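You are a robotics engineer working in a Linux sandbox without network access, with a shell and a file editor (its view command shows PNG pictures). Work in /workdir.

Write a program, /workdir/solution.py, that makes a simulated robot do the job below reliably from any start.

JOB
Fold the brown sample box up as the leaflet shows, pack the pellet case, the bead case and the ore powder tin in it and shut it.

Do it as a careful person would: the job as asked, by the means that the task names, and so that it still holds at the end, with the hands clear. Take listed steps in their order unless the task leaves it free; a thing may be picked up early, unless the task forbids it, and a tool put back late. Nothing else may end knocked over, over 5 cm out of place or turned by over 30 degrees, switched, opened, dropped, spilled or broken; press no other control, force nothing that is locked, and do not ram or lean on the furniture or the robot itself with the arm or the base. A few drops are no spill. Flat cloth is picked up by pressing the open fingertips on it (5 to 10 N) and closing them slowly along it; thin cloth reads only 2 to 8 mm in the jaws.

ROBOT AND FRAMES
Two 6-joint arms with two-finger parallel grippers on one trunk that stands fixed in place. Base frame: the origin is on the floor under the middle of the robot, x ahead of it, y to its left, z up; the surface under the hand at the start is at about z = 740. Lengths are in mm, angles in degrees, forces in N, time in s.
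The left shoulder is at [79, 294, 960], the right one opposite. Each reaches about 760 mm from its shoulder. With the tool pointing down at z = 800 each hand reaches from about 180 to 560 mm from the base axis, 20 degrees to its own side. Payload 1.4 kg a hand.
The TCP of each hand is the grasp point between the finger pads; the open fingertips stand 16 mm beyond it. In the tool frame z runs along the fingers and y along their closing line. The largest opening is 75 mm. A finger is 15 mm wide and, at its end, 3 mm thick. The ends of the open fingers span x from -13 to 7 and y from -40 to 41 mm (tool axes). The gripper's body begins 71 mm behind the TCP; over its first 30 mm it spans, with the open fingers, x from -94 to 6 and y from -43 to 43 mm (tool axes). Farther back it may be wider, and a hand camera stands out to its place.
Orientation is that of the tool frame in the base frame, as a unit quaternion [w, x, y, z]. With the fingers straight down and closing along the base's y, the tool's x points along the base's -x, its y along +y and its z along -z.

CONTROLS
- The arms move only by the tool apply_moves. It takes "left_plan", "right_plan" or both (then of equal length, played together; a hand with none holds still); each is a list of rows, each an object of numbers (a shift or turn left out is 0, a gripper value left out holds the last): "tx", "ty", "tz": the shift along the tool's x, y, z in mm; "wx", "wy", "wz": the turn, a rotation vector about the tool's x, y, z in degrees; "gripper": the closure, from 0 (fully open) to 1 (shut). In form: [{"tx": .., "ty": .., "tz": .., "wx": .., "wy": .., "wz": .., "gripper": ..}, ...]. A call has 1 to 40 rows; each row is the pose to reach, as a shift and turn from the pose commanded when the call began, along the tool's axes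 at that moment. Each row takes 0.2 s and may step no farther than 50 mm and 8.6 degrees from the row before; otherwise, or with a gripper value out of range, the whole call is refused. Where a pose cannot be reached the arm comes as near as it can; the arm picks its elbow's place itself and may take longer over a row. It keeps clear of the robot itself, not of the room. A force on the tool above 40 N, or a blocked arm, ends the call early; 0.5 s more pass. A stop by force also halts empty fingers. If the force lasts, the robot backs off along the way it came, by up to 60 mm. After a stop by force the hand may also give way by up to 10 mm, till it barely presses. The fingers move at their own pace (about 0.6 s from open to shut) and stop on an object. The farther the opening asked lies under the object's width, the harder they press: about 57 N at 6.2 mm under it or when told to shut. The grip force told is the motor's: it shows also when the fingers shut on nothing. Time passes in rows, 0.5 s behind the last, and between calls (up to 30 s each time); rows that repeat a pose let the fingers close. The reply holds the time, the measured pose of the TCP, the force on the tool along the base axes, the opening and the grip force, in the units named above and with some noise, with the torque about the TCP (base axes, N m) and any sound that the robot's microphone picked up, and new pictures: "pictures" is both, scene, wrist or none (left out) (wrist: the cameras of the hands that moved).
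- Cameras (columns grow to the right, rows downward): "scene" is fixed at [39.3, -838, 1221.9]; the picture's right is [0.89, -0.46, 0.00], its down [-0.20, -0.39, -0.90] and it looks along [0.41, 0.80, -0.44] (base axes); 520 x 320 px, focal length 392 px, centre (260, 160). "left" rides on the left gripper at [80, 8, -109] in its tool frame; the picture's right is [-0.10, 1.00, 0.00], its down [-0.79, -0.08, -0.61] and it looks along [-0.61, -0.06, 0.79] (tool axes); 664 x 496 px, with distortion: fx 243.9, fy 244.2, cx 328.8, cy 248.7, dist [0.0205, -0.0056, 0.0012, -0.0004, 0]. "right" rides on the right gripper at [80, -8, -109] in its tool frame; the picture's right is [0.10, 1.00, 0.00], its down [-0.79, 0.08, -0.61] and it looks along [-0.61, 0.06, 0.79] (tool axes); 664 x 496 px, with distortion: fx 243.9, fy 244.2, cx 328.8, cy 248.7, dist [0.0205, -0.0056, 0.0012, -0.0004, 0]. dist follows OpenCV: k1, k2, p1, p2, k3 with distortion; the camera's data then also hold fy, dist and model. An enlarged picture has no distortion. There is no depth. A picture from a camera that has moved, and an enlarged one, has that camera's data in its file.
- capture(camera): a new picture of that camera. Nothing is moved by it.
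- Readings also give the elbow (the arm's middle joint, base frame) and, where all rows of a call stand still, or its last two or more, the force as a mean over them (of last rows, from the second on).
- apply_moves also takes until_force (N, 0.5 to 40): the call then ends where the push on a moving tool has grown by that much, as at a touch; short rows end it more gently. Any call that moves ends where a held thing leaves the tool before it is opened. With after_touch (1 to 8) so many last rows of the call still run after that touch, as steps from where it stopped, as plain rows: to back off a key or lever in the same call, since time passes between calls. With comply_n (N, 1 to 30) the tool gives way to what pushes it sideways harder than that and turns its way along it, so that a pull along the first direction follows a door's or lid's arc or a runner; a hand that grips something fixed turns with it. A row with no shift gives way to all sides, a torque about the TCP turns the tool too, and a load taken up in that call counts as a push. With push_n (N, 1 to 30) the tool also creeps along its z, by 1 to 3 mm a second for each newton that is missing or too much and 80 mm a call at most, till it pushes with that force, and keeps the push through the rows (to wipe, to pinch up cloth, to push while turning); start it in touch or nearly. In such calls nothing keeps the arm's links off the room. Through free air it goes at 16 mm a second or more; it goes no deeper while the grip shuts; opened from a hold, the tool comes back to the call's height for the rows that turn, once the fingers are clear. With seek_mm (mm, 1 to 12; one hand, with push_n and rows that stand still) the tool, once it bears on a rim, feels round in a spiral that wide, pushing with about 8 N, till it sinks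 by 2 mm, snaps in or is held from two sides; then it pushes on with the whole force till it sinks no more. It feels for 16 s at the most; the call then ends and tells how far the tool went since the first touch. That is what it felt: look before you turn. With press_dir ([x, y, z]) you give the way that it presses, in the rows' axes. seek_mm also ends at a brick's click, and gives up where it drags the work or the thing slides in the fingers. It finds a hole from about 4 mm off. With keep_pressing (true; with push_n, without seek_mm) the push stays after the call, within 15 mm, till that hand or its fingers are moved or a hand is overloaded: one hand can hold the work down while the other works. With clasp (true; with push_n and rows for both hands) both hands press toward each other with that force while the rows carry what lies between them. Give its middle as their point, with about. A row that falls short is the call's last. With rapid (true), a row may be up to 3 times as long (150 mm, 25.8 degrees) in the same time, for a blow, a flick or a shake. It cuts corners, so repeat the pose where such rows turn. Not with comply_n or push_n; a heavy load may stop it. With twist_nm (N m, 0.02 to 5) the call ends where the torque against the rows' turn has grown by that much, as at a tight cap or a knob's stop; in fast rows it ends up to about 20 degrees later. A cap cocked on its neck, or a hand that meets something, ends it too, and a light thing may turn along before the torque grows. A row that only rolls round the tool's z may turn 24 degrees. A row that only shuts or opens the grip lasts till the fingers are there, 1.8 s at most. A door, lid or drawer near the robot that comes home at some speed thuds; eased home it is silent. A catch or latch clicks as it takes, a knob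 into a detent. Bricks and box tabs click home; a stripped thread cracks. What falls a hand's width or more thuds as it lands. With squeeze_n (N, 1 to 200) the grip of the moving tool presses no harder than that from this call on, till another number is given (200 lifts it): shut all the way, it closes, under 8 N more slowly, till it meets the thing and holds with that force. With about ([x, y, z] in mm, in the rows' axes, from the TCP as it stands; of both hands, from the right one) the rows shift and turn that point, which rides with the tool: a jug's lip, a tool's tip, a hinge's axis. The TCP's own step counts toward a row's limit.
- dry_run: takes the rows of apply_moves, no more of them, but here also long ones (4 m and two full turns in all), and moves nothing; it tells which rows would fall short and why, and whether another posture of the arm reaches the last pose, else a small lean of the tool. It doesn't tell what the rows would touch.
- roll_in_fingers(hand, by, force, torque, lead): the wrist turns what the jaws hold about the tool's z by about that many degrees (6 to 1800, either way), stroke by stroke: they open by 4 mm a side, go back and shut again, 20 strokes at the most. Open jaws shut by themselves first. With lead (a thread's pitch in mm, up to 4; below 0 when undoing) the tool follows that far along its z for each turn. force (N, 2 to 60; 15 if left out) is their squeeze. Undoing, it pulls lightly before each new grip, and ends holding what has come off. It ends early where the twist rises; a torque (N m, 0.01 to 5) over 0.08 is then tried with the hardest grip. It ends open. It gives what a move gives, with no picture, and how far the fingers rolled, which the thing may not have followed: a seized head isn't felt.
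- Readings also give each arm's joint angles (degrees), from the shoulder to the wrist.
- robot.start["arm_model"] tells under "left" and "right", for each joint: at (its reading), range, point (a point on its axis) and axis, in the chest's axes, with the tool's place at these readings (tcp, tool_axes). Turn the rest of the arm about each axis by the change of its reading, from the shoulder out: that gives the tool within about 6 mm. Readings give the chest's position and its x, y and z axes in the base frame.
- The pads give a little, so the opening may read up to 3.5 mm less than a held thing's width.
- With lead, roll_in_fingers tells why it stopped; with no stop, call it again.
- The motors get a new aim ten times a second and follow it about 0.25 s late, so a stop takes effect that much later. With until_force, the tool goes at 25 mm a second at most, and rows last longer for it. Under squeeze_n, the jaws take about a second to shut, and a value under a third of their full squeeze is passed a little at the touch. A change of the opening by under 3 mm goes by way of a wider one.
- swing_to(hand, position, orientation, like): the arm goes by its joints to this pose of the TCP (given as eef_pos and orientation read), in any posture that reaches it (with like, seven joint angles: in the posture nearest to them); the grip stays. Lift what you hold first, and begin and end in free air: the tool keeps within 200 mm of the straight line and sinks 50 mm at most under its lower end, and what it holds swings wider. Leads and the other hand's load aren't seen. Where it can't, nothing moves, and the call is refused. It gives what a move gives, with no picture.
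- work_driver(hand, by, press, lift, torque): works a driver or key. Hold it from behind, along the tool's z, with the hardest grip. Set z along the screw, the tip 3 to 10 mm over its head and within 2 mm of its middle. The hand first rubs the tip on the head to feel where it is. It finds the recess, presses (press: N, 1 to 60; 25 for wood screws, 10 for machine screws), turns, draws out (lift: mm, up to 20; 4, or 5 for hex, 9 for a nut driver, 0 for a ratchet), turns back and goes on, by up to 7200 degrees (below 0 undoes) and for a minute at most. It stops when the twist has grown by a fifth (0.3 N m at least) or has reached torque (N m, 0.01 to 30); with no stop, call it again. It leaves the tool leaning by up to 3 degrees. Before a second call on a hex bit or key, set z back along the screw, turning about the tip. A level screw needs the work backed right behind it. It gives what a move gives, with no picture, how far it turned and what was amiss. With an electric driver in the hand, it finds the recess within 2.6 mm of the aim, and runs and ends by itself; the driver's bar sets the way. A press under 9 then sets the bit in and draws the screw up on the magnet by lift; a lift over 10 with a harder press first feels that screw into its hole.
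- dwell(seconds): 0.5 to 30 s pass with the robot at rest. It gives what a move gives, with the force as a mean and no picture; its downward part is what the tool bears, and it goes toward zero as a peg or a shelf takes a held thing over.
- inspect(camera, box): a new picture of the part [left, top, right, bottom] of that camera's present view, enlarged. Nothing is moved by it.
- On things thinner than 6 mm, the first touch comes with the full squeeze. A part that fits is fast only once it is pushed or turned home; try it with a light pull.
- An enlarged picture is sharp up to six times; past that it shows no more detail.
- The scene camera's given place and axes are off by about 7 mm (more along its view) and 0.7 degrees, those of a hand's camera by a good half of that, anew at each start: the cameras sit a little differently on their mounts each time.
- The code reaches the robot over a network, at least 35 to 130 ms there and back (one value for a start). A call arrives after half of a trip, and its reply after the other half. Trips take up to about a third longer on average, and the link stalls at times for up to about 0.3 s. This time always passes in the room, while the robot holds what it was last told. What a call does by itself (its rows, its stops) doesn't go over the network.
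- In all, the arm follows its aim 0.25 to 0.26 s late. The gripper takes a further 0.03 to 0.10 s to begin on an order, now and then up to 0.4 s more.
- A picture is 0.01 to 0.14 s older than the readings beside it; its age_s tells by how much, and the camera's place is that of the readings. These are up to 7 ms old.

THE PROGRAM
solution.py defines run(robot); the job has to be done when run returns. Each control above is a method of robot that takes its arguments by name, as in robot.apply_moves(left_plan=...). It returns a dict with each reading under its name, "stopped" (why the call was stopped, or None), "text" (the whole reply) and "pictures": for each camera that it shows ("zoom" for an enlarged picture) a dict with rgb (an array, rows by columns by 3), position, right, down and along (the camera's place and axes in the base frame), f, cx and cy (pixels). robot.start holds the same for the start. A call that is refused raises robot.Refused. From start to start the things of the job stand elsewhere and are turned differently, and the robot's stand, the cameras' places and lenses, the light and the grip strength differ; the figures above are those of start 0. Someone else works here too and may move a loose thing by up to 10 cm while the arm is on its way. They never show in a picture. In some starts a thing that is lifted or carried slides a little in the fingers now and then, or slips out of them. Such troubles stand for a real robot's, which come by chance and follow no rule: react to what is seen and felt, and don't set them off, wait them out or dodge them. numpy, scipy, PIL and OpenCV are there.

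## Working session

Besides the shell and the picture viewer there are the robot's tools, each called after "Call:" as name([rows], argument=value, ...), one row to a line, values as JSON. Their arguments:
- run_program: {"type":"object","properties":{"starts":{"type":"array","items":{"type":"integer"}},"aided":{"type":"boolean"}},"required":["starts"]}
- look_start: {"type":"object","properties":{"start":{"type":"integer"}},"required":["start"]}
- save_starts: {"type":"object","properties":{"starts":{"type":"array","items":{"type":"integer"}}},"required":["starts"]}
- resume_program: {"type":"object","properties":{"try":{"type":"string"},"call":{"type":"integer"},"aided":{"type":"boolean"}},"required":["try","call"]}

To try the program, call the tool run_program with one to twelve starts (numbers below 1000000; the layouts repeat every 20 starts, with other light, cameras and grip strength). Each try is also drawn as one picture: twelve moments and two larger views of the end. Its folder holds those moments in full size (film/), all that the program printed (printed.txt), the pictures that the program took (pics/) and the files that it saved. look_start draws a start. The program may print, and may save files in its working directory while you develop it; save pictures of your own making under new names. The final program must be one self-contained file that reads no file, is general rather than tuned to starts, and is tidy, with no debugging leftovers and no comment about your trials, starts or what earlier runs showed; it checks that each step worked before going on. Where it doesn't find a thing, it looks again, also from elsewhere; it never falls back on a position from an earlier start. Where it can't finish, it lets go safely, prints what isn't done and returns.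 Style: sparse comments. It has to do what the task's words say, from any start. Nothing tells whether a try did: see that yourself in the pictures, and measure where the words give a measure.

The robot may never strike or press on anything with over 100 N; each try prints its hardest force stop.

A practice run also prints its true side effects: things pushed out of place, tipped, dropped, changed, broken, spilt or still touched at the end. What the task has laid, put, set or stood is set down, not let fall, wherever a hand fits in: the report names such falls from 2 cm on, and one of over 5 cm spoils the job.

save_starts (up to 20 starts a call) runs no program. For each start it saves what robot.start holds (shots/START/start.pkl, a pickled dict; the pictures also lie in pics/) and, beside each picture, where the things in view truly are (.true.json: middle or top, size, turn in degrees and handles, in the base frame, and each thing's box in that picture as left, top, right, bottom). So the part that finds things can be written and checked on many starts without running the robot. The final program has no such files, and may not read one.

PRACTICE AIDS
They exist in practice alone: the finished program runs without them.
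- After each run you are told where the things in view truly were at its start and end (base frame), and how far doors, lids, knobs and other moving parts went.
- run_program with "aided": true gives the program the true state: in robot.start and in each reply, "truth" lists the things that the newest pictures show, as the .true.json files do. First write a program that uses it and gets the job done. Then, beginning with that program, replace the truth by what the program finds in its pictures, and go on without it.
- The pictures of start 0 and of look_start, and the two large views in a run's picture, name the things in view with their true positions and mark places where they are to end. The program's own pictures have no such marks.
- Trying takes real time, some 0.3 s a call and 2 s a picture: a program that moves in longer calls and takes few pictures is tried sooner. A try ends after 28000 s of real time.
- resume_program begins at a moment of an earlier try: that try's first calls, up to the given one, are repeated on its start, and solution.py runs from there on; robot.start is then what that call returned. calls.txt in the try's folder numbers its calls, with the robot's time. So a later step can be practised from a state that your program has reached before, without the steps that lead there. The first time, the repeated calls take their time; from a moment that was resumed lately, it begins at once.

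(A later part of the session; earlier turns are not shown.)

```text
truly, parts that move: brown sample box right side turns from 90 (shut) to 0 (open) degrees: -0 at the start, -0 to 125.2 on the way, 90.4 at the end; brown sample box right front ear turns from 90 (shut) to 0 (open) degrees: -0 at the start, -0 to 150.2 on the way, 89.6 at the end; brown sample box right back ear turns from 90 (shut) to 0 (open) degrees: 0 at the start, -0.1 to 170.2 on the way, 89.5 at the end; brown sample box front wall turns from 90 (shut) to 0 (open) degrees: -0 at the start, -0.1 to 90.5 on the way, 89.6 at the end; brown sample box wall top turns from 90 (shut) to 0 (open) degrees: -0 at the start, -0.3 to 96.1 on the way, 80.5 at the end; brown sample box inner wall turns from 90 (shut) to 0 (open) degrees: -0 at the start, -0 to 110.7 on the way, 98.6 at the end; brown sample box back wall turns from 90 (shut) to 0 (open) degrees: -0 at the start, -1.4 to 90.5 on the way, 87.8 at the end; brown sample box right lid wing turns from 90 (shut) to 0 (open) degrees: 0 at the start, 0 to 172 on the way, 92.1 at the end
The box is folded, packed and shut.

start 75: the program ran to its end; ended at 808 s after 393 calls; force stops 0; side effects: none; picture: runs/078_start75/film.png
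truly, at the start (base frame, mm): brown sample box middle [401.0, -140.0, 741.0], turned -170.0 degrees; pellet case middle [584.0, 260.0, 749.0], turned -132.0 degrees; brown sample box inside top [401.0, -142.0, 743.0], turned -170.0 degrees; bead case middle [413.0, 244.0, 749.0], turned 99.0 degrees; ore powder tin middle [467.0, 158.0, 749.0], turned -84.0 degrees; brown sample box right side middle [292.0, -159.0, 741.0], turned to 0.0 degrees (shut 90.0, open 0.0); brown sample box right front ear middle [273.0, -45.0, 741.0], turned to -0.0 degrees (shut 90.0, open 0.0); brown sample box front wall middle [382.0, -26.0, 741.0], turned to -0.0 degrees (shut 90.0, open 0.0); brown sample box wall top middle [377.0, 4.0, 741.0], turned to -0.0 degrees (shut 90.0, open 0.0); brown sample box inner wall middle [372.0, 33.0, 741.0], turned to -0.0 degrees (shut 90.0, open 0.0); clean marker middle [323.0, 550.0, 749.0], turned -90.0 degrees; brown sample box right back ear middle [311.0, -272.0, 741.0], turned to 0.0 degrees (shut 90.0, open 0.0); brown sample box back wall middle [420.0, -254.0, 741.0], turned to -0.0 degrees (shut 90.0, open 0.0); brown sample box left side middle [510.0, -122.0, 741.0], turned to -0.0 degrees (shut 90.0, open 0.0); brown sample box left front ear middle [491.0, -8.0, 741.0], turned to -0.0 degrees (shut 90.0, open 0.0); brown sample box left back ear middle [529.0, -235.0, 741.0], turned to 0.0 degrees (shut 90.0, open 0.0)
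truly, at the end (base frame, mm): brown sample box middle [396.0, -98.0, 741.0], turned -176.0 degrees; brown sample box wall top middle [390.0, -12.0, 795.0], turned to 80.0 degrees (shut 90.0, open 0.0); brown sample box front wall middle [390.0, -8.0, 768.0], turned to 89.6 degrees (shut 90.0, open 0.0); brown sample box right front ear middle [335.0, -16.0, 768.0], turned to 89.6 degrees (shut 90.0, open 0.0); brown sample box inner wall middle [390.0, -16.0, 770.0], turned to 99.2 degrees (shut 90.0, open 0.0); brown sample box lid flap middle [390.0, -20.0, 766.0], turned to 85.6 degrees (shut 90.0, open 0.0); brown sample box right back ear middle [347.0, -187.0, 768.0], turned to 89.5 degrees (shut 90.0, open 0.0); brown sample box back wall middle [402.0, -187.0, 768.0], turned to 88.0 degrees (shut 90.0, open 0.0); brown sample box lid middle [396.0, -104.0, 791.0], turned to 94.3 degrees (shut 90.0, open 0.0); chute middle [343.0, -673.0, 765.0], turned -90.0 degrees; chute middle [428.0, -673.0, 765.0], turned 90.0 degrees; brown sample box right side middle [312.0, -103.0, 768.0], turned to 90.5 degrees (shut 90.0, open 0.0); brown sample box right lid wing middle [318.0, -107.0, 770.0], turned to 93.1 degrees (shut 90.0, open 0.0); brown sample box left side middle [480.0, -92.0, 768.0], turned to 89.7 degrees (shut 90.0, open 0.0); brown sample box left lid wing middle [474.0, -96.0, 770.0], turned to 92.3 degrees (shut 90.0, open 0.0); chute middle [343.0, -721.0, 765.0], turned -90.0 degrees
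truly, parts that move: brown sample box right side turns from 90 (shut) to 0 (open) degrees: 0 at the start, 0 to 130.6 on the way, 90.5 at the end; brown sample box right front ear turns from 90 (shut) to 0 (open) degrees: -0 at the start, -0 to 148.3 on the way, 89.6 at the end; brown sample box front wall turns from 90 (shut) to 0 (open) degrees: -0 at the start, -0 to 90.5 on the way, 89.6 at the end; brown sample box wall top turns from 90 (shut) to 0 (open) degrees: -0 at the start, -0.3 to 98.3 on the way, 80 at the end; brown sample box inner wall turns from 90 (shut) to 0 (open) degrees: -0 at the start, -0 to 111 on the way, 99.2 at the end; brown sample box right back ear turns from 90 (shut) to 0 (open) degrees: 0 at the start, -0.2 to 170.2 on the way, 89.5 at the end; brown sample box back wall turns from 90 (shut) to 0 (open) degrees: -0 at the start, -0.8 to 90.5 on the way, 88 at the end; brown sample box left side turns from 90 (shut) to 0 (open) degrees: -0 at the start, -0 to 137 on the way, 89.7 at the end
The box is folded, packed and shut.
```

```bash
cd /workdir && cat src/f_fold.py
```

```text
def cos(degrees):
    return np.cos(np.radians(degrees))


def sin(degrees):
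    return np.sin(np.radians(degrees))


BLANK_Y, BOX_Y = -135.0, -96.0  # where both hands reach the box, before and after its front is up
# For each step: the least and the greatest x of the box's middle, its least distance from the leaflet, and its y.
PLACES = {"far side": (345, 405, 158, BLANK_Y), "near side": (364, 420, 125, BLANK_Y), "near ears": (355, 425, 125, BLANK_Y),
          "far ears": (350, 403, 157, BLANK_Y), "inner": (350, 408, 143, BOX_Y), "flap": (350, 420, 130, BOX_Y),
          "far wing": (345, 412, 154, BOX_Y), "near wing": (372, 425, 118, BOX_Y), "back": (375, 412, 108, BOX_Y)}
PRISED = 55  # a panel that rests at this angle has been creased past upright
EAR_REST = {"back": 76, "front": 64}
SPRUNG_FRONT = {"front": 50.0, "top": 42.0, "inner": 25.0}  # how the rolled wall springs back unless its tabs catch


class Jaws:
    """Waypoints for a hand that closes across a crease, given by the place of its inner fingertip."""

    def __init__(self, job, hand, name, along=0.0, lean=0.0):
        self.frame = job.box @ flat_crease(name) @ pose(p=(0, along, -CARD / 2))
        outward = self.frame[:3, 3] - job.arms[hand].chain.points[0]
        yaw = 90 * np.sign((job.box[:3, 1] if "wing" in name else outward) @ self.frame[:3, 1])
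        self.R = aim(yaw, lean)

    def at(self, inside, height, tilt, span, width=None, press=0.0, share=1.0, pull=0.0):
        """share: 1 if the inner finger alone bears the press, 0 if both bear it alike."""
        lean = about(Y, -tilt)
        half = lean @ X * span / 2
        T = self.frame @ pose(lean @ self.R, vec(-inside, 0, height) + half)
        force = self.frame[:3, :3] @ (pull, 0, -press)
        return Way(T, width, force, np.cross(force, self.frame[:3, :3] @ half * share / 1000))


class Folder(Bench):
    def place(self, step):
        """The range of x, and the y, where the box has to lie for a step."""
        nearest, farthest, room, y = PLACES[step]
        front = np.percentile(GRID[self.table][:, 0], 1)
        nearest = max(nearest, front + 90 if "near" in step else min(385, front + 72))
        return nearest, min(max(farthest, nearest + 18), self.leaflet[0] - room), y

    def straddle(self, name, inside, tilt, span, inward=0.0):
        """Sets the open right hand down across a crease, its inner finger just touching the card."""
        jaws = Jaws(self, "right", name)
        self.go("right", [jaws.at(inside, self.edge(name)[1] + 18, tilt, span, span), jaws.at(inside, 13, tilt, span)])
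        self.go("right", [jaws.at(inside + inward, 11, tilt, span), jaws.at(inside + inward, CARD, tilt, span, press=1)], speed=14)
        return jaws

    def edge(self, name):
        """How far a panel's free edge lies outside its crease, and how high."""
        length = (np.subtract(PANELS[name][3], PANELS[name][1]) @ PANELS[name][2]).max()
        return length * cos(self.angles[name]), length * max(0, sin(self.angles[name]))

    def prise(self, name):
        """Bends a panel up: the inner finger stands in the crease, and the edge sticks to the outer pad while the hand tilts."""
        out, up = self.edge(name)
        length, bite, level = np.hypot(out, up), min(up + 1, 42), -3.5 if up < 10 else -1
        jaws = self.straddle(name, 7, level, out + 16)

        def stage(tilt, span, press):
            climbed = np.linspace(0, length - bite, 100)  # the inner fingertip's way up the panel
            lead = np.degrees(np.arcsin(np.minimum(bite / (length - climbed), 1)))
            k = np.abs((length - climbed) * cos(lead) - span).argmin()
            turned = tilt + lead[k]
            return jaws.at(-climbed[k] * cos(turned), CARD + climbed[k] * sin(turned), tilt, span, 0, press, pull=-press / 6)
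        pinch = [jaws.at(7, CARD, level, out + 16, press=9), jaws.at(2, CARD, level, out, out, 9, share=0.7, pull=-1)]
        self.go("right", pinch, hold=3, squeeze_n=7.5)
        self.go("right", [stage(tilt, out, press) for tilt, press in ((0, 17), (12, 17), (22, 17), (32, 15), (42, 11))], speed=40, squeeze_n=14)
        span = self.arms["right"].width
        if bite < 13 or abs(span - out) > 8 or self.arms["right"].grip_force < 3:
            return self.go("right", [jaws.at(10, CARD + 2, 42, 74, 74), jaws.at(10, CARD + 4, 42, 74), jaws.at(10, 70, 0, 74)], speed=80)
        tilt = 40 if "near" in name else 47
        ways = [stage(min(tilt, 42), span, 6) for span in np.linspace(span, 0, max(2, int(span / 4.5) + 1))[1:]]
        self.go("right", ways[0])
        bent = stage(tilt, 0, 6)
        bent.moment -= 0.2 * jaws.frame[:3, 1]
        self.go("right", ways + [bent], speed=80, squeeze_n=200)
        self.go("right", [stage(20, 0, 4), stage(-10, 0, 3)], speed=70)
        self.go("right", [Way(stage(-10, 0, 0).T, 40)] * 2 + [jaws.at(15, 70, 0, 74, 74)], speed=80)

    def curl(self, name):
        """Folds an upright panel over toward the inner finger, which holds the box down, and presses it flat."""
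        inside = min(72 - self.edge(name)[0], 60)
        jaws = self.straddle(name, inside - 10, 1, 74, inward=10)
        over = [jaws.at(inside, CARD, min(28, 5 * k), span, span, press=19, pull=-k / 12)
                for k, span in enumerate(np.linspace(74, inside - 33, 12))]
        flat = jaws.at(inside, CARD, 0, inside - 33, press=19, share=0, pull=-1)
        self.go("right", over + [flat], squeeze_n=50, hold=1)
        self.go("right", over[::-2] + [jaws.at(inside, CARD, 0, 74, 74), jaws.at(inside - 12, 20, 0, 74), jaws.at(inside - 15, 70, 0, 74)], speed=80)

    def measure_panel(self, name, inside=10, again=False):
        """A leaning panel is best seen from over its crease, an upright one from farther inside."""
        self.rise("right", height=68)
        self.body.swing(right=Jaws(self, "right", name).at(inside, 72, 0, 74, 74))
        self.observe("right", name)
        if (self.angles[name] > 78) != (inside > 50) and not again:
            self.measure_panel(name, 122 - inside, True)

    def stand_up(self, name, least=PRISED):
        """Works a side, wing or flap until it rests at that angle or more."""
        for stroke in range(12):
            if self.angles[name] < least and (self.settle(*self.place(name), slack=6 * bool(stroke)) or not stroke):
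                self.measure_panel(name)
            if self.angles[name] < PRISED:
                self.prise(name)
                self.measure_panel(name)
            elif self.angles[name] < least:
                self.curl(name)
                self.measure_panel(name, inside=112)
            else:
                return
        raise Trouble(f"the {name} does not stay up")

    def raise_sides(self):
        self.travel(PARKED["left"])
        for name in ("far side", "near side"):
            self.stand_up(name)

    def hold_side(self, hand, side, v, slant=6):
        """Clamps a side between the pads and presses it on the table, the hand leaning back from the box's middle."""
        u = SIDES[side]
        R = about(Y, slant * u) @ aim(-90 * np.sign(v), 45)
        loose, held = 85 + 50 * cos(self.angles[side + " side"]), 84.5 + 24 * sin(slant)
        self.body.swing(**{hand: self.at((u * loose, v, 75), R, 52)})
        self.go(hand, self.at((u * loose, v, 24), R), speed=80)
        self.go(hand, [self.at((u * (loose + held) / 2, v, 24), R, 0), self.at((u * held, v, 24), R)], hold=1, squeeze_n=200)
        self.check_grip(hand, f"{side} side")
        self.go(hand, self.at((u * held, v, 24), R, force=-12 * Z))
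        self.angles[side + " side"] = 90.0 - slant

    def check_grip(self, hand, what, least=1.0, most=5.0):
        if not least < self.arms[hand].width < most:
            self.go(hand, self.arms[hand].way, hold=2)
        if not least < self.arms[hand].width < most:
            raise Trouble(f"the {hand} hand does not hold the {what}")

    def release_side(self, hand, side):
        way = self.arms[hand].way
        self.go(hand, [way.moved(), way.moved(self.box[:3, :3] @ (SIDES[side] * 14, 0, 5), 52)], hold=1)
        self.rise(hand)

    def fold_ear(self, hand, side, end, angle):
        name, u, v = f"{side} {end} ear", SIDES[side], ENDS[end]
        R = aim(-90 * v, 42)

        def behind(turned, gap=5.0, up=0.0, push=0.0):
            T = folded({**self.angles, name: turned})[name]
            return self.at(apply(T, (u * 112, v * 130, CARD / 2 - gap)) + up * Z, R, 0, push * T[:3, 2])
        self.observe(hand, name)
        for _ in range(3):
            first = self.angles[name]
            self.go(hand, [behind(first, 18, 55), behind(first, 18)], speed=100)
            self.go(hand, [behind(turned, push=turned / 110) for turned in np.linspace(first, angle, 11)], speed=55)
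            self.go(hand, [behind(angle - 35), behind(angle - 70, 12), behind(angle - 70, 12, 50)], speed=80)
            self.observe(hand, name)
            if self.angles[name] >= EAR_REST[end]:
                return
        raise Trouble(f"the {name} does not stay in")

    def fold_ears(self):
        for side, end in (("near", "front"), ("near", "back"), ("far", "back"), ("far", "front")):
            holder, pusher, v, angle = ("left", "right", 55, 168) if end == "back" else ("right", "left", -30, 145)
            if self.angles[f"{side} {end} ear"] < EAR_REST[end] - 3:
                self.settle(*self.place(side + " ears"), slack=4)
                self.rise(*HANDS)
                self.body.swing(**{pusher: self.at((0, ENDS[end] * 150, 85), aim(-90 * ENDS[end], 42), 0)})
                self.hold_side(holder, side, v)
                self.fold_ear(pusher, side, end, angle)
                self.release_side(holder, side)
                self.observe(pusher, side + " side")

    def raise_front(self):
        """The right hand tips the box so that the left can grip the inner wall, crease it and pull the front wall up by it."""
        jaws = Jaws(self, "left", "front", along=-12, lean=16)
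        held, lift = self.arms["right"].way, max(0, 1 - self.angles["front"] / 18) * Z

        def pushing(front, top, span, push):
            inner = front + top
            out, up = 53.3 * cos(front) + 40 * cos(inner) + 2 * sin(inner), 53.3 * sin(front) + 40 * sin(inner) - 2 * cos(inner)
            return jaws.at(-out, up + CARD / 2, min(inner - 90, 0), -span, span, -push * cos(inner), pull=-push * sin(inner))
        self.rise("left", height=95)
        self.body.swing(left=jaws.at(-140, 70, -45, -50, 50))
        self.body.move(left=jaws.at(-140, 13, -45, -50), right=held.moved(30 * lift), speed=80)
        self.body.move(left=jaws.at(-95, 13, -45, -50), right=held.moved(52 * lift))
        self.body.move(left=jaws.at(-86, 33, -45, -50, press=-1, pull=-1), right=held.moved(25 * lift))
        upright = self.box @ hinge((84.4, 0, CARD / 2), Y, -6) @ inverse(self.box) @ held.T
        self.go("right", [held.moved(), Way(upright, force=held.force)])
        closing = [jaws.at(-93 * cos(front), 93 * sin(front), -45, -span, span, press=-1, pull=-1)
                   for front, span in ((26, 40), (31, 30), (36, 20), (41, 10), (44, 0))]
        self.angles["front"] = 15.0
        self.go("left", closing, hold=2, squeeze_n=200)
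        self.check_grip("left", "inner wall")
        self.go("left", [pushing(front, 8, 0, 1.7) for front in (50, 63, 76, 88)])
        self.go("left", [pushing(90, top, min(30, top), 3.5) for top in (12, 24, 36, 48, 60, 70)])
        self.go("left", [pushing(88, 55, 30, 1), pushing(65, 42, 30, 0), pushing(42, 25, 30, 0)])
        self.rise("left", height=115)
        self.angles.update({"front": 45.0, "top": 23.0, "inner": 1.0, "far side": 89.0})

    def on_inner_wall(self, front, rolled, u, lean, tilt, swivel, span, push, hold=0.0, yaw=-90):
        """One fingertip on the inner wall; the other toward the near side, or swivelled toward the front wall."""
        frame = folded({"front": front, "top": min(rolled, 90), "inner": max(0, rolled - 90)})["inner"]
        tip, force = apply(frame, (u, 188, -1)) - 5 * cos(swivel) * Y, push * frame[:3, 2]
        R = about(Z, -swivel) @ about(Y, -tilt)
        way = self.at(tip - R @ X * span / 2, R @ aim(yaw, lean), span, force + hold * X)
        way.moment = self.box[:3, :3] @ np.cross(R @ X * span / 2000, force)
        return way

    def roll_over(self):
        """One finger rolls the inner wall over the ears; the other holds the near side upright, then backs the front wall."""
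        front, rolled = self.angles["front"], self.angles["top"] + self.angles["inner"]
        u = min(-42, -30 - 35 * cos(self.angles["near side"]))
        raising = [(front, rolled, u, 45, 18, 0, 74, 0), ((front + 90) / 2, rolled + 13, u, 36, 23, 0, 74, 1.5),
                   (90, max(52, rolled + 15), u, 26, 23, 0, 74, 2.5), (90, max(64, rolled + 15), u, 22, 24, 0, 74, 3)]
        rolling = [(90, 72, -28, 18, 26, 0, 64, 3.2, 3), (90, 88, -28, 12, 16, 0, 60, 3.5, 2.5), (90, 108, -28, 6, 4, 0, 60, 4.5, 2.5),
                   (90, 122, -30, 4, 0, 8, 74, 4.5), (90, 126, -30, 2, 0, 45, 74, 4.5), (90, 130, -28, 0, 0, 78, 60, 4.5),
                   (90, 140, -24, 0, 0, 78, 38, 4)]
        outside = self.on_inner_wall(*raising[0]).moved(32 * self.box[:3, 1])
        self.body.swing(left=outside.moved(45 * Z))
        self.go("left", [outside] + [self.on_inner_wall(*stage) for stage in raising], speed=80)
        self.angles.update(SPRUNG_FRONT)
        self.go("left", [self.on_inner_wall(*stage) for stage in rolling], speed=70)
        self.press_tabs(-90)

    def roll_curled(self):
        """For a wall that has sprung back: one finger holds the front wall up, the other rights the near side, then rolls."""
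        def backing(tip, swivel, lean, tilt, span, push, hold=0.0, press=0.0):
            R = about(Z, swivel) @ about(Y, tilt)
            return self.at(tip - R @ X * span / 2, R @ aim(-90, lean), span, (hold, -push, -press))
        u, v = -40 - 52 * cos(self.angles["near side"]), 105 + 56 * cos(self.angles["front"])
        stages = [((u, v, 32), 25, 28, 0, 74, 0), ((u, 112, 35), 32, 28, 0, 74, 1.5), ((-38, 112, 37), 35, 30, -3, 58, 1.5, 3),
                  ((-34, 94, 41), 15, 36, -4, 54, 3, 3), ((-34, 94, 41), 15, 36, -4, 74, 3), ((-32, 94, 42), 20, 24, 30, 74, 3),
                  ((-28, 93, 42), 90, 0, 34, 74, 3), ((-28, 93, 42), 90, 0, 44, 58, 3), ((-26, 93, 38), 90, 0, 18, 43, 2.5, 0, 2),
                  ((-24, 93, 34), 94, 0, -5, 39, 1.5, 0, 3)]
        self.body.swing(left=backing(*stages[0]).moved(75 * Z))
        self.angles.update(SPRUNG_FRONT)
        self.go("left", [backing(*stage) for stage in stages] + [self.on_inner_wall(90, 140, -22, 0, 0, 82, 36, 4, yaw=90)], speed=70)
        self.press_tabs(90)

    def press_tabs(self, yaw):
        deep = self.on_inner_wall(90, 158, -18, 0, 0, 78, 30, 0, yaw=yaw)
        pinch, clicks = self.on_inner_wall(90, 172, -18, 0, 0, 78, 14, 0, yaw=yaw).moved(width=0), self.body.clicks
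        for press in (6, 10, 12):
            self.go("left", [deep, deep.moved(force=-press * Z)], hold=1)
            self.go("left", pinch, hold=5, squeeze_n=200)
            self.go("left", pinch.moved(force=-14 * Z), hold=2, squeeze_n=8)
            self.go("left", [pinch, pinch.moved(width=20), pinch.moved(width=30)], hold=1)
            if self.body.clicks >= clicks + 2:
                self.note_locked()
                break
        self.go("left", pinch.moved(width=44), hold=1)
        self.rise("left", height=100)

    def note_locked(self):
        self.locked = True
        self.angles.update({name: 90.0 for name in HINGES if "side" in name or "front" in name}, top=80.0, inner=99.0)

    def fold_front(self):
        if self.locked:
            return
        self.travel(self.vantage("left"))
        self.observe("left", "far side")
        flat = self.angles["front"] + self.angles["top"] < 30
        self.settle(*self.place("far ears" if flat else "inner"), slack=4)
        self.hold_side("right", "far", -30, slant=6 * flat)
        if flat:
            self.observe("left")
            self.raise_front()
            held, shift = self.arms["right"].way, vec(max(0, PLACES["inner"][0] + 4 - self.box[0, 3]), BOX_Y - self.box[1, 3], 0)
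            self.go("right", [held.moved(), held.moved(shift), held.moved(shift, force=held.force)])
            self.box = pose(p=shift) @ self.box
        self.body.swing(left=self.vantage("left"))
        self.observe("left", "front", "inner" if self.angles["inner"] > 10 else "top")
        if self.angles["top"] + self.angles["inner"] < 58:
            self.roll_over()
        else:
            self.roll_curled()
        self.release_side("right", "far")
        self.body.swing(left=self.vantage("left"))
        if not self.locked:
            self.observe("left", "front", "near side", "far side")
            if min(self.angles["front"], self.angles["near side"]) < 84:
                raise Trouble("the inner wall has not locked over the ears")
            self.note_locked()
        self.observe("left")

    def raise_lid_rim(self):
        self.body.swing(left=PARKED["left"])
        self.stand_up("flap")  # creased no farther, so that it presses on the inner wall and holds the lid
        self.stand_up("far wing", 88)
        self.stand_up("near wing", 88)

    def raise_back(self):
        """Lifts the lid by its flap until the back wall stands against the sides."""
        self.settle(*self.place("back"))
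        self.hold_side("left", "near", 35, slant=-1)
        self.observe("right")
        jaws, flap = Jaws(self, "right", "flap", along=-10, lean=31), self.angles["flap"]

        def holding(back, width=None, out=0.0):
            bent = min(flap, 142 - back)
            frames = folded({"back": back * 0.87, "lid": back * 0.13, "flap": bent})
            _, v, z = apply(frames["flap"], (0, -336 - out, CARD / 2))
            return jaws.at(v + 310, z, back + bent - 90, 0, width, pull=-back / 100)
        self.body.swing(right=holding(0, 36, 55))
        self.go("right", [holding(0), holding(0, 0)], hold=2, squeeze_n=200)
        self.check_grip("right", "flap")
        self.go("right", [holding(back) for back in range(9, 100, 10)], speed=90)
        self.go("right", [holding(back) for back in (80, 70, 55)] + [holding(55, 50)] * 2 + [holding(50, 50, 50)], speed=90)
        self.angles.update(back=24.0, lid=-2.0, flap=flap - 3)
        self.body.swing(right=PARKED["right"])
        self.release_side("left", "near")
        self.body.swing(left=self.vantage("left"))
        self.observe("left", "back", "lid")
        if self.angles["back"] < 17:
            raise Trouble("the back wall has not come up")

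    def hold_front(self):
        jaws = Jaws(self, "left", "front", along=-28, lean=14)
        self.travel(jaws.at(23, 90, 0, 40, 40))
        self.go("left", [jaws.at(23, 39, 0, 40), jaws.at(3, 39, 0, 0, 0)], hold=2, squeeze_n=200)
        self.check_grip("left", "front wall", 5, 13)
        return jaws

    def slide(self, goal):
        """Once the lid is off the table, the box is drawn by its front wall."""
        if self.angles["back"] < 12:
            return super().slide(goal)
        self.hold_front()
        there = Way(goal @ inverse(self.box) @ self.arms["left"].way.T)
        self.go("left", [there, there, there.moved(width=40)], hold=2)
        self.box = goal
        self.travel(self.vantage("left"))
        self.observe("left")

    def behind_lid(self, turned, gap=4.0, push=0.0):
        back = min(turned - self.angles["lid"], 90)
        T = folded({"back": back, "lid": turned - back})["lid"]
        yaw, lean = np.interp(turned, (25, 70), (-32, -20)), np.interp(turned, (40, 90, 180), (62, 52, 42))
        R = aim(yaw, lean, yaw + 90)
        return self.at(apply(T, (20, np.interp(turned, (20, 60, 180), (-298, -285, -280)), -gap)), R, 0, push * T[:3, 2])

    def push_lid_over(self):
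        """The right hand pushes the lid; the left holds the front wall, then backs it, then tucks the flap in."""
        def tucking(lid, flap, gap=1.0):
            _, v, z = apply(folded({"back": 90, "lid": lid, "flap": flap})["flap"], (0, -339, -gap))
            return jaws.at(89.3 - v, z, -50, 0, 0, pull=min(0, self.angles["flap"] - flap) / 18)
        jaws, right, behind = self.hold_front(), self.arms["right"], self.behind_lid
        self.go("left", jaws.at(3, 39, 0, 0, press=6))
        first = self.angles["back"] + self.angles["lid"]
        start, waiting = behind(first, 25).moved(-45 * self.box[:3, 1]), jaws.at(-38, 100, -50, 0, 0)
        self.body.swing(right=Way(pose(aim(-30, 35, 60), start.T[:3, 3] + 100 * Z), 0))
        self.go("right", [start, behind(first, 25)])
        self.go("right", [behind(turned, 6, 0.8) for turned in np.linspace(first, 108, 9)], speed=90)
        self.go("left", [jaws.at(3, 39, 0, 0), jaws.at(-2, 42, -5, -18, 18), jaws.at(-2, 44, -20, -28, 28),
                         jaws.at(-2, 46, -45, -28, pull=-0.7)])
        self.go("right", [behind(turned, push=1.2) for turned in (120, 132, 145)])
        self.go("left", [jaws.at(-12, 50, -45, -28), jaws.at(-18, 75, -50, -28), waiting])
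        for flap in (110, 118, 126):
            self.go("right", behind(160, push=1.2))
            if apart(right.tip(), right.way.T)[0] > 18:
                break
            self.go("left", [tucking(70, 40, 10), tucking(70, 70, 4), tucking(70, 90), tucking(71, flap)])
            self.body.move(left=tucking(78, flap - 2), right=behind(170, push=1.5), speed=30)
            self.go("left", [jaws.at(-20, 80, -50, 0), waiting])
            self.go("right", [behind(180, 2, 2), behind(180, 2, 5)])
            if right.tip()[2, 3] < TABLE + 63:
                break
        self.go("right", [behind(180, 2), behind(172, 2), behind(150, 2), behind(135, 10)], speed=40)

    def measure_lid(self):
        """From the front one sees whether the lid has sprung open, from behind whether it is right down."""
        self.body.swing(left=self.vantage("left"), right=PARKED["right"])
        self.observe("left", "back", "lid")
        if self.angles["back"] > 80:
            self.body.swing(left=PARKED["left"], right=self.at((0, -215, 100), aim(20, 25, 90), 0))
            self.observe("right", "lid")
        return self.angles["back"] + self.angles["lid"]

    def shut_lid(self):
        if not self.attempt or self.measure_lid() < 135:
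            self.settle(*self.place("back"), slack=15)
            self.push_lid_over()
        for push in (5, 8, 11):
            turned = self.measure_lid()
            if turned > 175:
                return self.body.swing(**PARKED)
            if turned < 135:
                break
            above = self.behind_lid(turned, 40)
            self.body.swing(right=above)
            self.go("right", [self.behind_lid(180, 2, 2), self.behind_lid(180, 2, push), above], speed=40)
        raise Trouble("the lid is not shut")
```

```bash
cd /workdir && tail -40 runs/078_start63/out.txt | cut -c1-330; echo; echo ======; grep -n "fold_front\|raise_front" runs/078_start77/out.txt | head -3; tail -75 runs/078_start77/out.txt | cut -c1-260
```

```text
#77 t151 measure_panel:1192 r [ 392.7 -138.6    1.2] e [ 12.7 -13.6  -1.8]  s0.95 d1.7 FS=0(0)
#85 t166 measure_panel:1192 r [ 389.8 -140.     1.2] e [ 12.8 -13.   -1.8]  s0.97 d1.8 FS=19(17)
#96 t189 measure_panel:1192 r [ 394.8 -141.6    0.4] e [ 12.8 -13.6  -2.6]  s0.96 d2.0 FS=75(74)
#106 t207 slide:1067 r [ 424.6 -142.5   -0.6] e [ 13.6 -17.5  -2.6]  s0.98 d1.6
#109 t212 measure_panel:1192 r [ 422.2 -141.8   -0.5] e [ 11.2 -16.8  -2.5]  s0.96 d1.5 NS=4(0)
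#117 t227 measure_panel:1192 r [ 423.5 -142.    -0.7] e [ 12.5 -18.   -2.7]  s0.96 d1.5 NS=17(17)
#128 t248 measure_panel:1192 r [ 423.1 -135.9   -0.7] e [ 13.1 -14.9  -2.7]  s0.96 d1.8 NS=70(70)
== fold_ears #128 t248 10:07:25 
#136 t263 fold_ear:1246 l [ 420.  -136.1   -0.4] e [ 12.  -18.1  -2.4]  s0.97 d1.4 NFE=1(0)
#141 t274 fold_ear:1252 l [ 420.2 -136.6   -0.3] e [ 12.2 -18.6  -2.3]  s0.98 d1.3 NFE=74(75)
#145 t279 fold_ears:1267 l [ 420.  -136.9   -0.4] e [ 11.  -18.9  -2.4]  s0.98 d1.3 NS=71(70)
#152 t289 fold_ear:1246 r [ 421.8 -137.    -0. ] e [ 10.8 -17.   -2. ]  s0.98 d1.4 NFE=74(47) NBE=1(-0)
#157 t301 fold_ear:1252 r [ 423.7 -136.5    0.1] e [ 12.7 -16.5  -1.9]  s0.98 d1.2 NFE=74(47) NBE=87(89)
#161 t306 fold_ears:1267 r [ 423.6 -136.8    0. ] e [ 12.6 -16.8  -2. ]  s0.98 d1.2 NS=69(70) NFE=74(58)
#170 t322 slide:1067 r [ 399.  -138.4   -0.1] e [ 13.  -16.4  -2.1]  s0.97 d1.6
#177 t336 fold_ear:1246 r [ 390.3 -139.     0. ] e [ 10.3 -15.   -3. ]  s0.97 d1.4 FBE=-1(-1)
#182 t348 fold_ear:1252 r [ 391.1 -139.4    0.1] e [ 11.1 -15.4  -2.9]  s0.95 d1.2 FBE=89(88) NFE=74(58)
#186 t353 fold_ears:1267 r [ 390.6 -138.8   -0.1] e [ 10.6 -14.8  -3.1]  s0.96 d1.2 FS=72(74) NFE=74(58)
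#193 t363 fold_ear:1246 l [ 394.7 -140.2    0.1] e [ 12.7 -18.2  -1.9]  s0.97 d1.4 FFE=0(-1) NFE=74(59)
#198 t375 fold_ear:1252 l [ 393.5 -139.8    0.1] e [ 11.5 -17.8  -1.9]  s0.98 d1.2 FFE=77(77) NFE=74(59)
#202 t380 fold_ears:1267 l [ 392.7 -139.8   -0.1] e [ 10.7 -17.8  -2.1]  s0.98 d1.3 FS=75(74) NFE=74(59)
== fold_front #202 t380 10:11:23 
#206 t387 fold_front:1358 l [ 401.3 -147.7   -0.3] e [ 19.3 -25.7  -2.3]  s0.98 d1.1 FS=71(74) NFE=74(59)
#212 t395 fold_front:1363 l [ 406.  -147.5   -0.5] e [ 20.  -26.5  -2.5]  s0.98 d1.1 FBE=89(82) NFE=74(59)
   #221 send:333 >> stopped in row 11 (left hand): the arm was blocked; the commanded pose is now the measured one []
PRINT While locking the front wall: an arm was held up.
== fold_front #223 t420 10:12:41 
PRINT While locking the front wall: the left hand cannot reach [397. -87. 890.].
== fold_front #225 t422 10:12:44 
PRINT While locking the front wall: the left hand cannot reach [397. -87. 890.].
== fold_front #227 t424 10:12:46 
PRINT While locking the front wall: the left hand cannot reach [397. -87. 890.].
== fold_front #229 t427 10:12:49 
PRINT While locking the front wall: the left hand cannot reach [397. -87. 890.].
== fold_front #231 t429 10:12:51 
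", line 389, in swing
    raise Trouble(f"the {hand} hand cannot reach {way.T[:3, 3].round()}")
<run_path>.Trouble: the left hand cannot reach [397. -87. 890.]

   #232 run:1675 PEEK box 381,-122,2 t0 front=32 top=-1 FS=74 FFE=77 FBE=80 NS=66 NFE=75 NBE=88

======
38:== fold_front #209 t381 10:11:03 
39:#213 t388 fold_front:1358 l [ 363.4 -135.6   -0.3] e [14.4 -2.6 -0.3]  s0.98 d1.2 FS=74(74) NFE=74(58)
40:#219 t395 fold_front:1363 l [ 362.  -135.5   -0.4] e [15.  -2.5 -0.4]  s0.98 d1.2 NFE=74(58)
== look_round #0 t0 10:01:31 
calib [ 334.8 -139.2   -9.3] miss [0.2 0.1 0.3 0.3 0.2 0.2 0.1 0.2] 1s
calib [ 334.9 -139.2   -9.3] miss [0.2 0.2 0.3 0.3 0.2 0.2 0.1 0.2] 1s
#20 t28 pellet case [347.6 174.    0. ] e [15.6 -3. ] uv [-38.  311.1]
#20 t28 bead case [525.6 246.2  22.5] e [15.6 -2.8] uv [126.  411.1]
#20 t28 ore powder tin [593.4 144.6   0. ] e [14.4 -3.4] uv [209.3 321.8]
== clear_room #20 t28 10:02:22 [ 522.5 -130.   740. ]
#29 t57 slide:1067 r [ 349.1 -136.8   -3.1] e [14.1 -1.8 -0.1]  s0.98 d1.6
== look_closely #29 t57 10:02:52 
calib [ 349.2 -137.4   -3.1] miss [0.4 0.3 0.3 0.5 0.3 0.2 0.3 0.4 0.2 0.5 0.4 0.4 0.2 0.2 0.4 0.5 0.4 0.7] 1s
calib [ 349.2 -137.4   -3.1] miss [0.4 0.3 0.3 0.5 0.3 0.2 0.3 0.4 0.2 0.4 0.4 0.4 0.2 0.2 0.4 0.5 0.4 0.7] 1s
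== raise_sides #54 t95 10:03:48 
#59 t112 measure_panel:1192 r [ 350.1 -138.    -3. ] e [15.1 -3.   0. ]  s0.98 d1.6 FS=-3(0)
#67 t126 measure_panel:1192 r [ 342.1 -137.1   -2.5] e [15.1 -2.1 -0.5]  s0.97 d1.7 FS=-2(0)
#75 t143 measure_panel:1192 r [ 334.5 -137.3   -1.7] e [15.5 -2.3 -0.7]  s0.97 d1.6 FS=-0(0)
#83 t159 slide:1067 r [ 352.2 -137.2   -0.3] e [14.2 -2.2 -0.3]  s0.98 d1.6
#86 t163 measure_panel:1192 r [ 353.  -138.7   -0.4] e [15.  -3.7 -0.4]  s0.97 d1.6 FS=-2(0)
#94 t178 measure_panel:1192 r [ 348.7 -138.9   -0.5] e [14.7 -1.9 -0.5]  s0.97 d1.7 FS=17(17)
#105 t199 measure_panel:1192 r [ 352.2 -138.2   -1.1] e [15.2 -2.2 -0.1]  s0.97 d1.8 FS=74(73)
#113 t215 slide:1067 r [ 376.8 -137.4   -0.3] e [14.8 -2.4 -0.3]  s0.98 d1.6
#116 t219 measure_panel:1192 r [ 376.3 -138.3   -0.4] e [14.3 -3.3 -0.4]  s0.94 d1.5 NS=4(1)
#124 t234 measure_panel:1192 r [ 376.3 -136.8   -0.4] e [14.3 -1.8 -0.4]  s0.96 d1.6 NS=19(18)
#135 t254 measure_panel:1192 r [ 370.9 -133.9   -0.9] e [14.9 -2.9  0.1]  s0.97 d1.6 NS=71(70)
== fold_ears #135 t254 10:07:15 
#143 t269 fold_ear:1246 l [ 369.3 -131.4   -0.7] e [14.3 -2.4 -0.7]  s0.98 d1.4 NFE=1(0)
#148 t280 fold_ear:1252 l [ 369.9 -132.6   -1. ] e [14.9 -3.6 -1. ]  s0.94 d1.2 NFE=74(75)
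#152 t285 fold_ears:1267 l [ 369.7 -132.5   -1. ] e [14.7 -3.5 -1. ]  s0.93 d1.2 NS=70(71)
#159 t295 fold_ear:1246 r [ 371.1 -132.4   -0.7] e [14.1 -1.4 -0.7]  s0.97 d1.4 NFE=74(42) NBE=1(0)
#164 t306 fold_ear:1252 r [ 373.7 -132.3   -0.3] e [16.7 -1.3 -0.3]  s0.93 d1.2 NFE=74(42) NBE=86(88)
#168 t311 fold_ears:1267 r [ 373.7 -132.5   -0. ] e [15.7 -1.5 -0. ]  s0.93 d1.4 NS=69(71) NFE=74(58)
#177 t326 slide:1067 r [ 361.8 -135.7    0. ] e [15.8 -1.7  0. ]  s0.98 d1.6
#184 t340 fold_ear:1246 r [ 363.1 -134.7    0. ] e [13.1 -0.7  0. ]  s0.98 d1.4 FBE=-1(-1)
#189 t351 fold_ear:1252 r [ 364.9 -134.7    0.3] e [14.9 -0.7  0.3]  s0.97 d1.2 FBE=86(87) NFE=74(58)
#193 t355 fold_ears:1267 r [ 364.  -134.3   -0. ] e [14.  -0.3 -0. ]  s0.97 d1.2 FS=73(74)
#200 t365 fold_ear:1246 l [ 362.5 -137.1   -0.2] e [13.5 -4.1 -0.2]  s0.97 d1.4 FFE=-1(-1) NFE=74(58)
#205 t376 fold_ear:1252 l [ 363.3 -136.5   -0.2] e [14.3 -3.5 -0.2]  s0.98 d1.2 FFE=78(77) NFE=74(58)
#209 t381 fold_ears:1267 l [ 363.  -136.9   -0.3] e [14.  -3.9 -0.3]  s0.98 d1.3 FS=74(74) NFE=74(58)
== fold_front #209 t381 10:11:03 
#213 t388 fold_front:1358 l [ 363.4 -135.6   -0.3] e [14.4 -2.6 -0.3]  s0.98 d1.2 FS=74(74) NFE=74(58)
#219 t395 fold_front:1363 l [ 362.  -135.5   -0.4] e [15.  -2.5 -0.4]  s0.98 d1.2 NFE=74(58)
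#233 t424 fold_front:1369 l [359.9 -99.3  -0.4] e [13.9 -2.3 -0.4]  s0.98 d1.2 front=47(45) top=19(21) FFE=78(86)
   #237 send:333 >> stopped in row 5 (left hand): the held thing left the tool; the commanded pose is now the measured one []
#256 t480 fold_front:1377 l [ 367.3 -100.7   -0.7] e [15.3 -3.7 -0.7]  s0.87 d1.2 front=84(90) top=42(77) inner=25(102) FS=91(90) FFE=78(90) NS=87(89) NFE=74(90)
PRINT While locking the front wall: the inner wall has not locked over the ears.
== fold_front #258 t483 10:14:26 
#261 t486 fold_front:1358 l [ 366.7 -100.8   -0.6] e [14.7 -3.8 -0.6]  s0.87 d1.2 top=42(77) inner=25(102) FS=91(90) FFE=79(90) NFE=74(90)
#268 t494 fold_front:1369 l [ 367.8 -100.2   -0.7] e [14.8 -3.2 -0.7]  s0.92 d1.2 front=85(90) top=42(77) inner=52(102) FFE=79(90) NFE=75(90)
   #271 send:333 >>  ['heard: click, click']
#290 t546 fold_front:1377 l [370.  -96.8   1.1] e [15.  -2.8  0.1]  s0.87 d1.1 front=83(90) top=42(81) inner=25(98) FS=92(91) FFE=79(90) NS=88(89) NFE=75(90)
PRINT While locking the front wall: the inner wall has not locked over the ears.
== fold_front #292 t550 10:16:33 
#295 t552 fold_front:1358 l [369.5 -97.2   1.1] e [14.5 -3.2  0.1]  s0.89 d1.1 front=83(90) top=42(81) inner=25(98) FS=92(91) FFE=79(90) NFE=75(90)
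#302 t560 fold_front:1369 l [370.1 -98.7   1. ] e [14.1 -5.7 -1. ] tilt1 s0.91 d1.3 front=83(90) top=42(81) inner=54(98) FFE=79(90) NFE=75(90)
#324 t612 fold_front:1377 l [370.7 -95.2   2.7] e [13.7 -4.2 -0.3]  s0.87 d1.3 front=84(90) top=42(81) inner=25(98) FS=92(91) FFE=80(90) NS=89(91) NFE=75(90)
PRINT While locking the front wall: the inner wall has not locked over the ears.
== fold_front #326 t615 10:18:42 
#329 t618 fold_front:1358 l [370.5 -95.4   2.5] e [13.5 -4.4 -0.5]  s0.86 d1.2 top=42(81) inner=25(98) FS=92(91) FFE=80(90) NFE=75(90)
#336 t626 fold_front:1369 l [374.7 -95.5   2.4] e [14.7 -4.5 -0.6]  s0.94 d1.2 front=83(90) top=41(81) inner=57(98) FFE=80(90) NFE=75(90)
#358 t678 fold_front:1377 l [384.1 -93.1   3.2] e [15.1 -4.1  0.2]  s0.89 d1.3 front=83(90) top=42(82) inner=25(97) FS=92(91) FFE=81(90) NS=90(91) NFE=75(90)
PRINT While locking the front wall: the inner wall has not locked over the ears.
== fold_front #360 t681 10:21:06 
#363 t683 fold_front:1358 l [383.9 -93.9   3. ] e [14.9 -4.9  0. ]  s0.87 d1.2 top=42(82) inner=25(97) FS=92(91) FFE=81(90) NFE=75(90)
#371 t700 slide:1067 r [372.1 -93.7   1.5] e [16.1 -1.7 -0.5]  s0.98 d1.6 top=42(82) NFE=75(90)
#378 t712 fold_front:1369 l [371.1 -94.7   1.4] e [14.1 -2.7 -0.6] tilt1 s0.94 d1.1 front=84(90) top=42(82) inner=52(97) FFE=81(90) NFE=76(90)
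#400 t763 fold_front:1377 l [374.5 -92.5   3.2] e [14.5 -2.5 -0.8]  s0.89 d1.2 front=84(90) top=42(81) inner=25(98) FS=92(91) FFE=82(90) NS=90(91) NFE=76(90)
PRINT While locking the front wall: the inner wall has not locked over the ears.
== fold_front #402 t766 10:23:14 
#405 t768 fold_front:1358 l [375.6 -93.9   3. ] e [15.6 -3.9 -1. ]  s0.90 d1.1 top=42(81) inner=25(98) FS=92(91) FFE=82(90) NFE=76(90)
#412 t777 fold_front:1369 l [374.6 -94.7   2.9] e [14.6 -5.7 -0.1] tilt1 s0.94 d1.4 front=83(90) top=42(81) inner=55(98) FFE=82(90) NFE=75(90)
#434 t829 fold_front:1377 l [376.9 -90.    5. ] e [13.9 -5.  -0. ]  s0.89 d1.2 front=84(90) top=42(81) inner=25(98) FS=91(91) FFE=82(90) NS=90(91) NFE=76(90)
.py", line 1379, in fold_front
    raise Trouble("the inner wall has not locked over the ears")
<run_path>.Trouble: the inner wall has not locked over the ears

   #435 run:1675 PEEK box 363,-85,5 t0 front=90 top=81 inner=98 FS=91 FBE=86 NS=91 NBE=87
```

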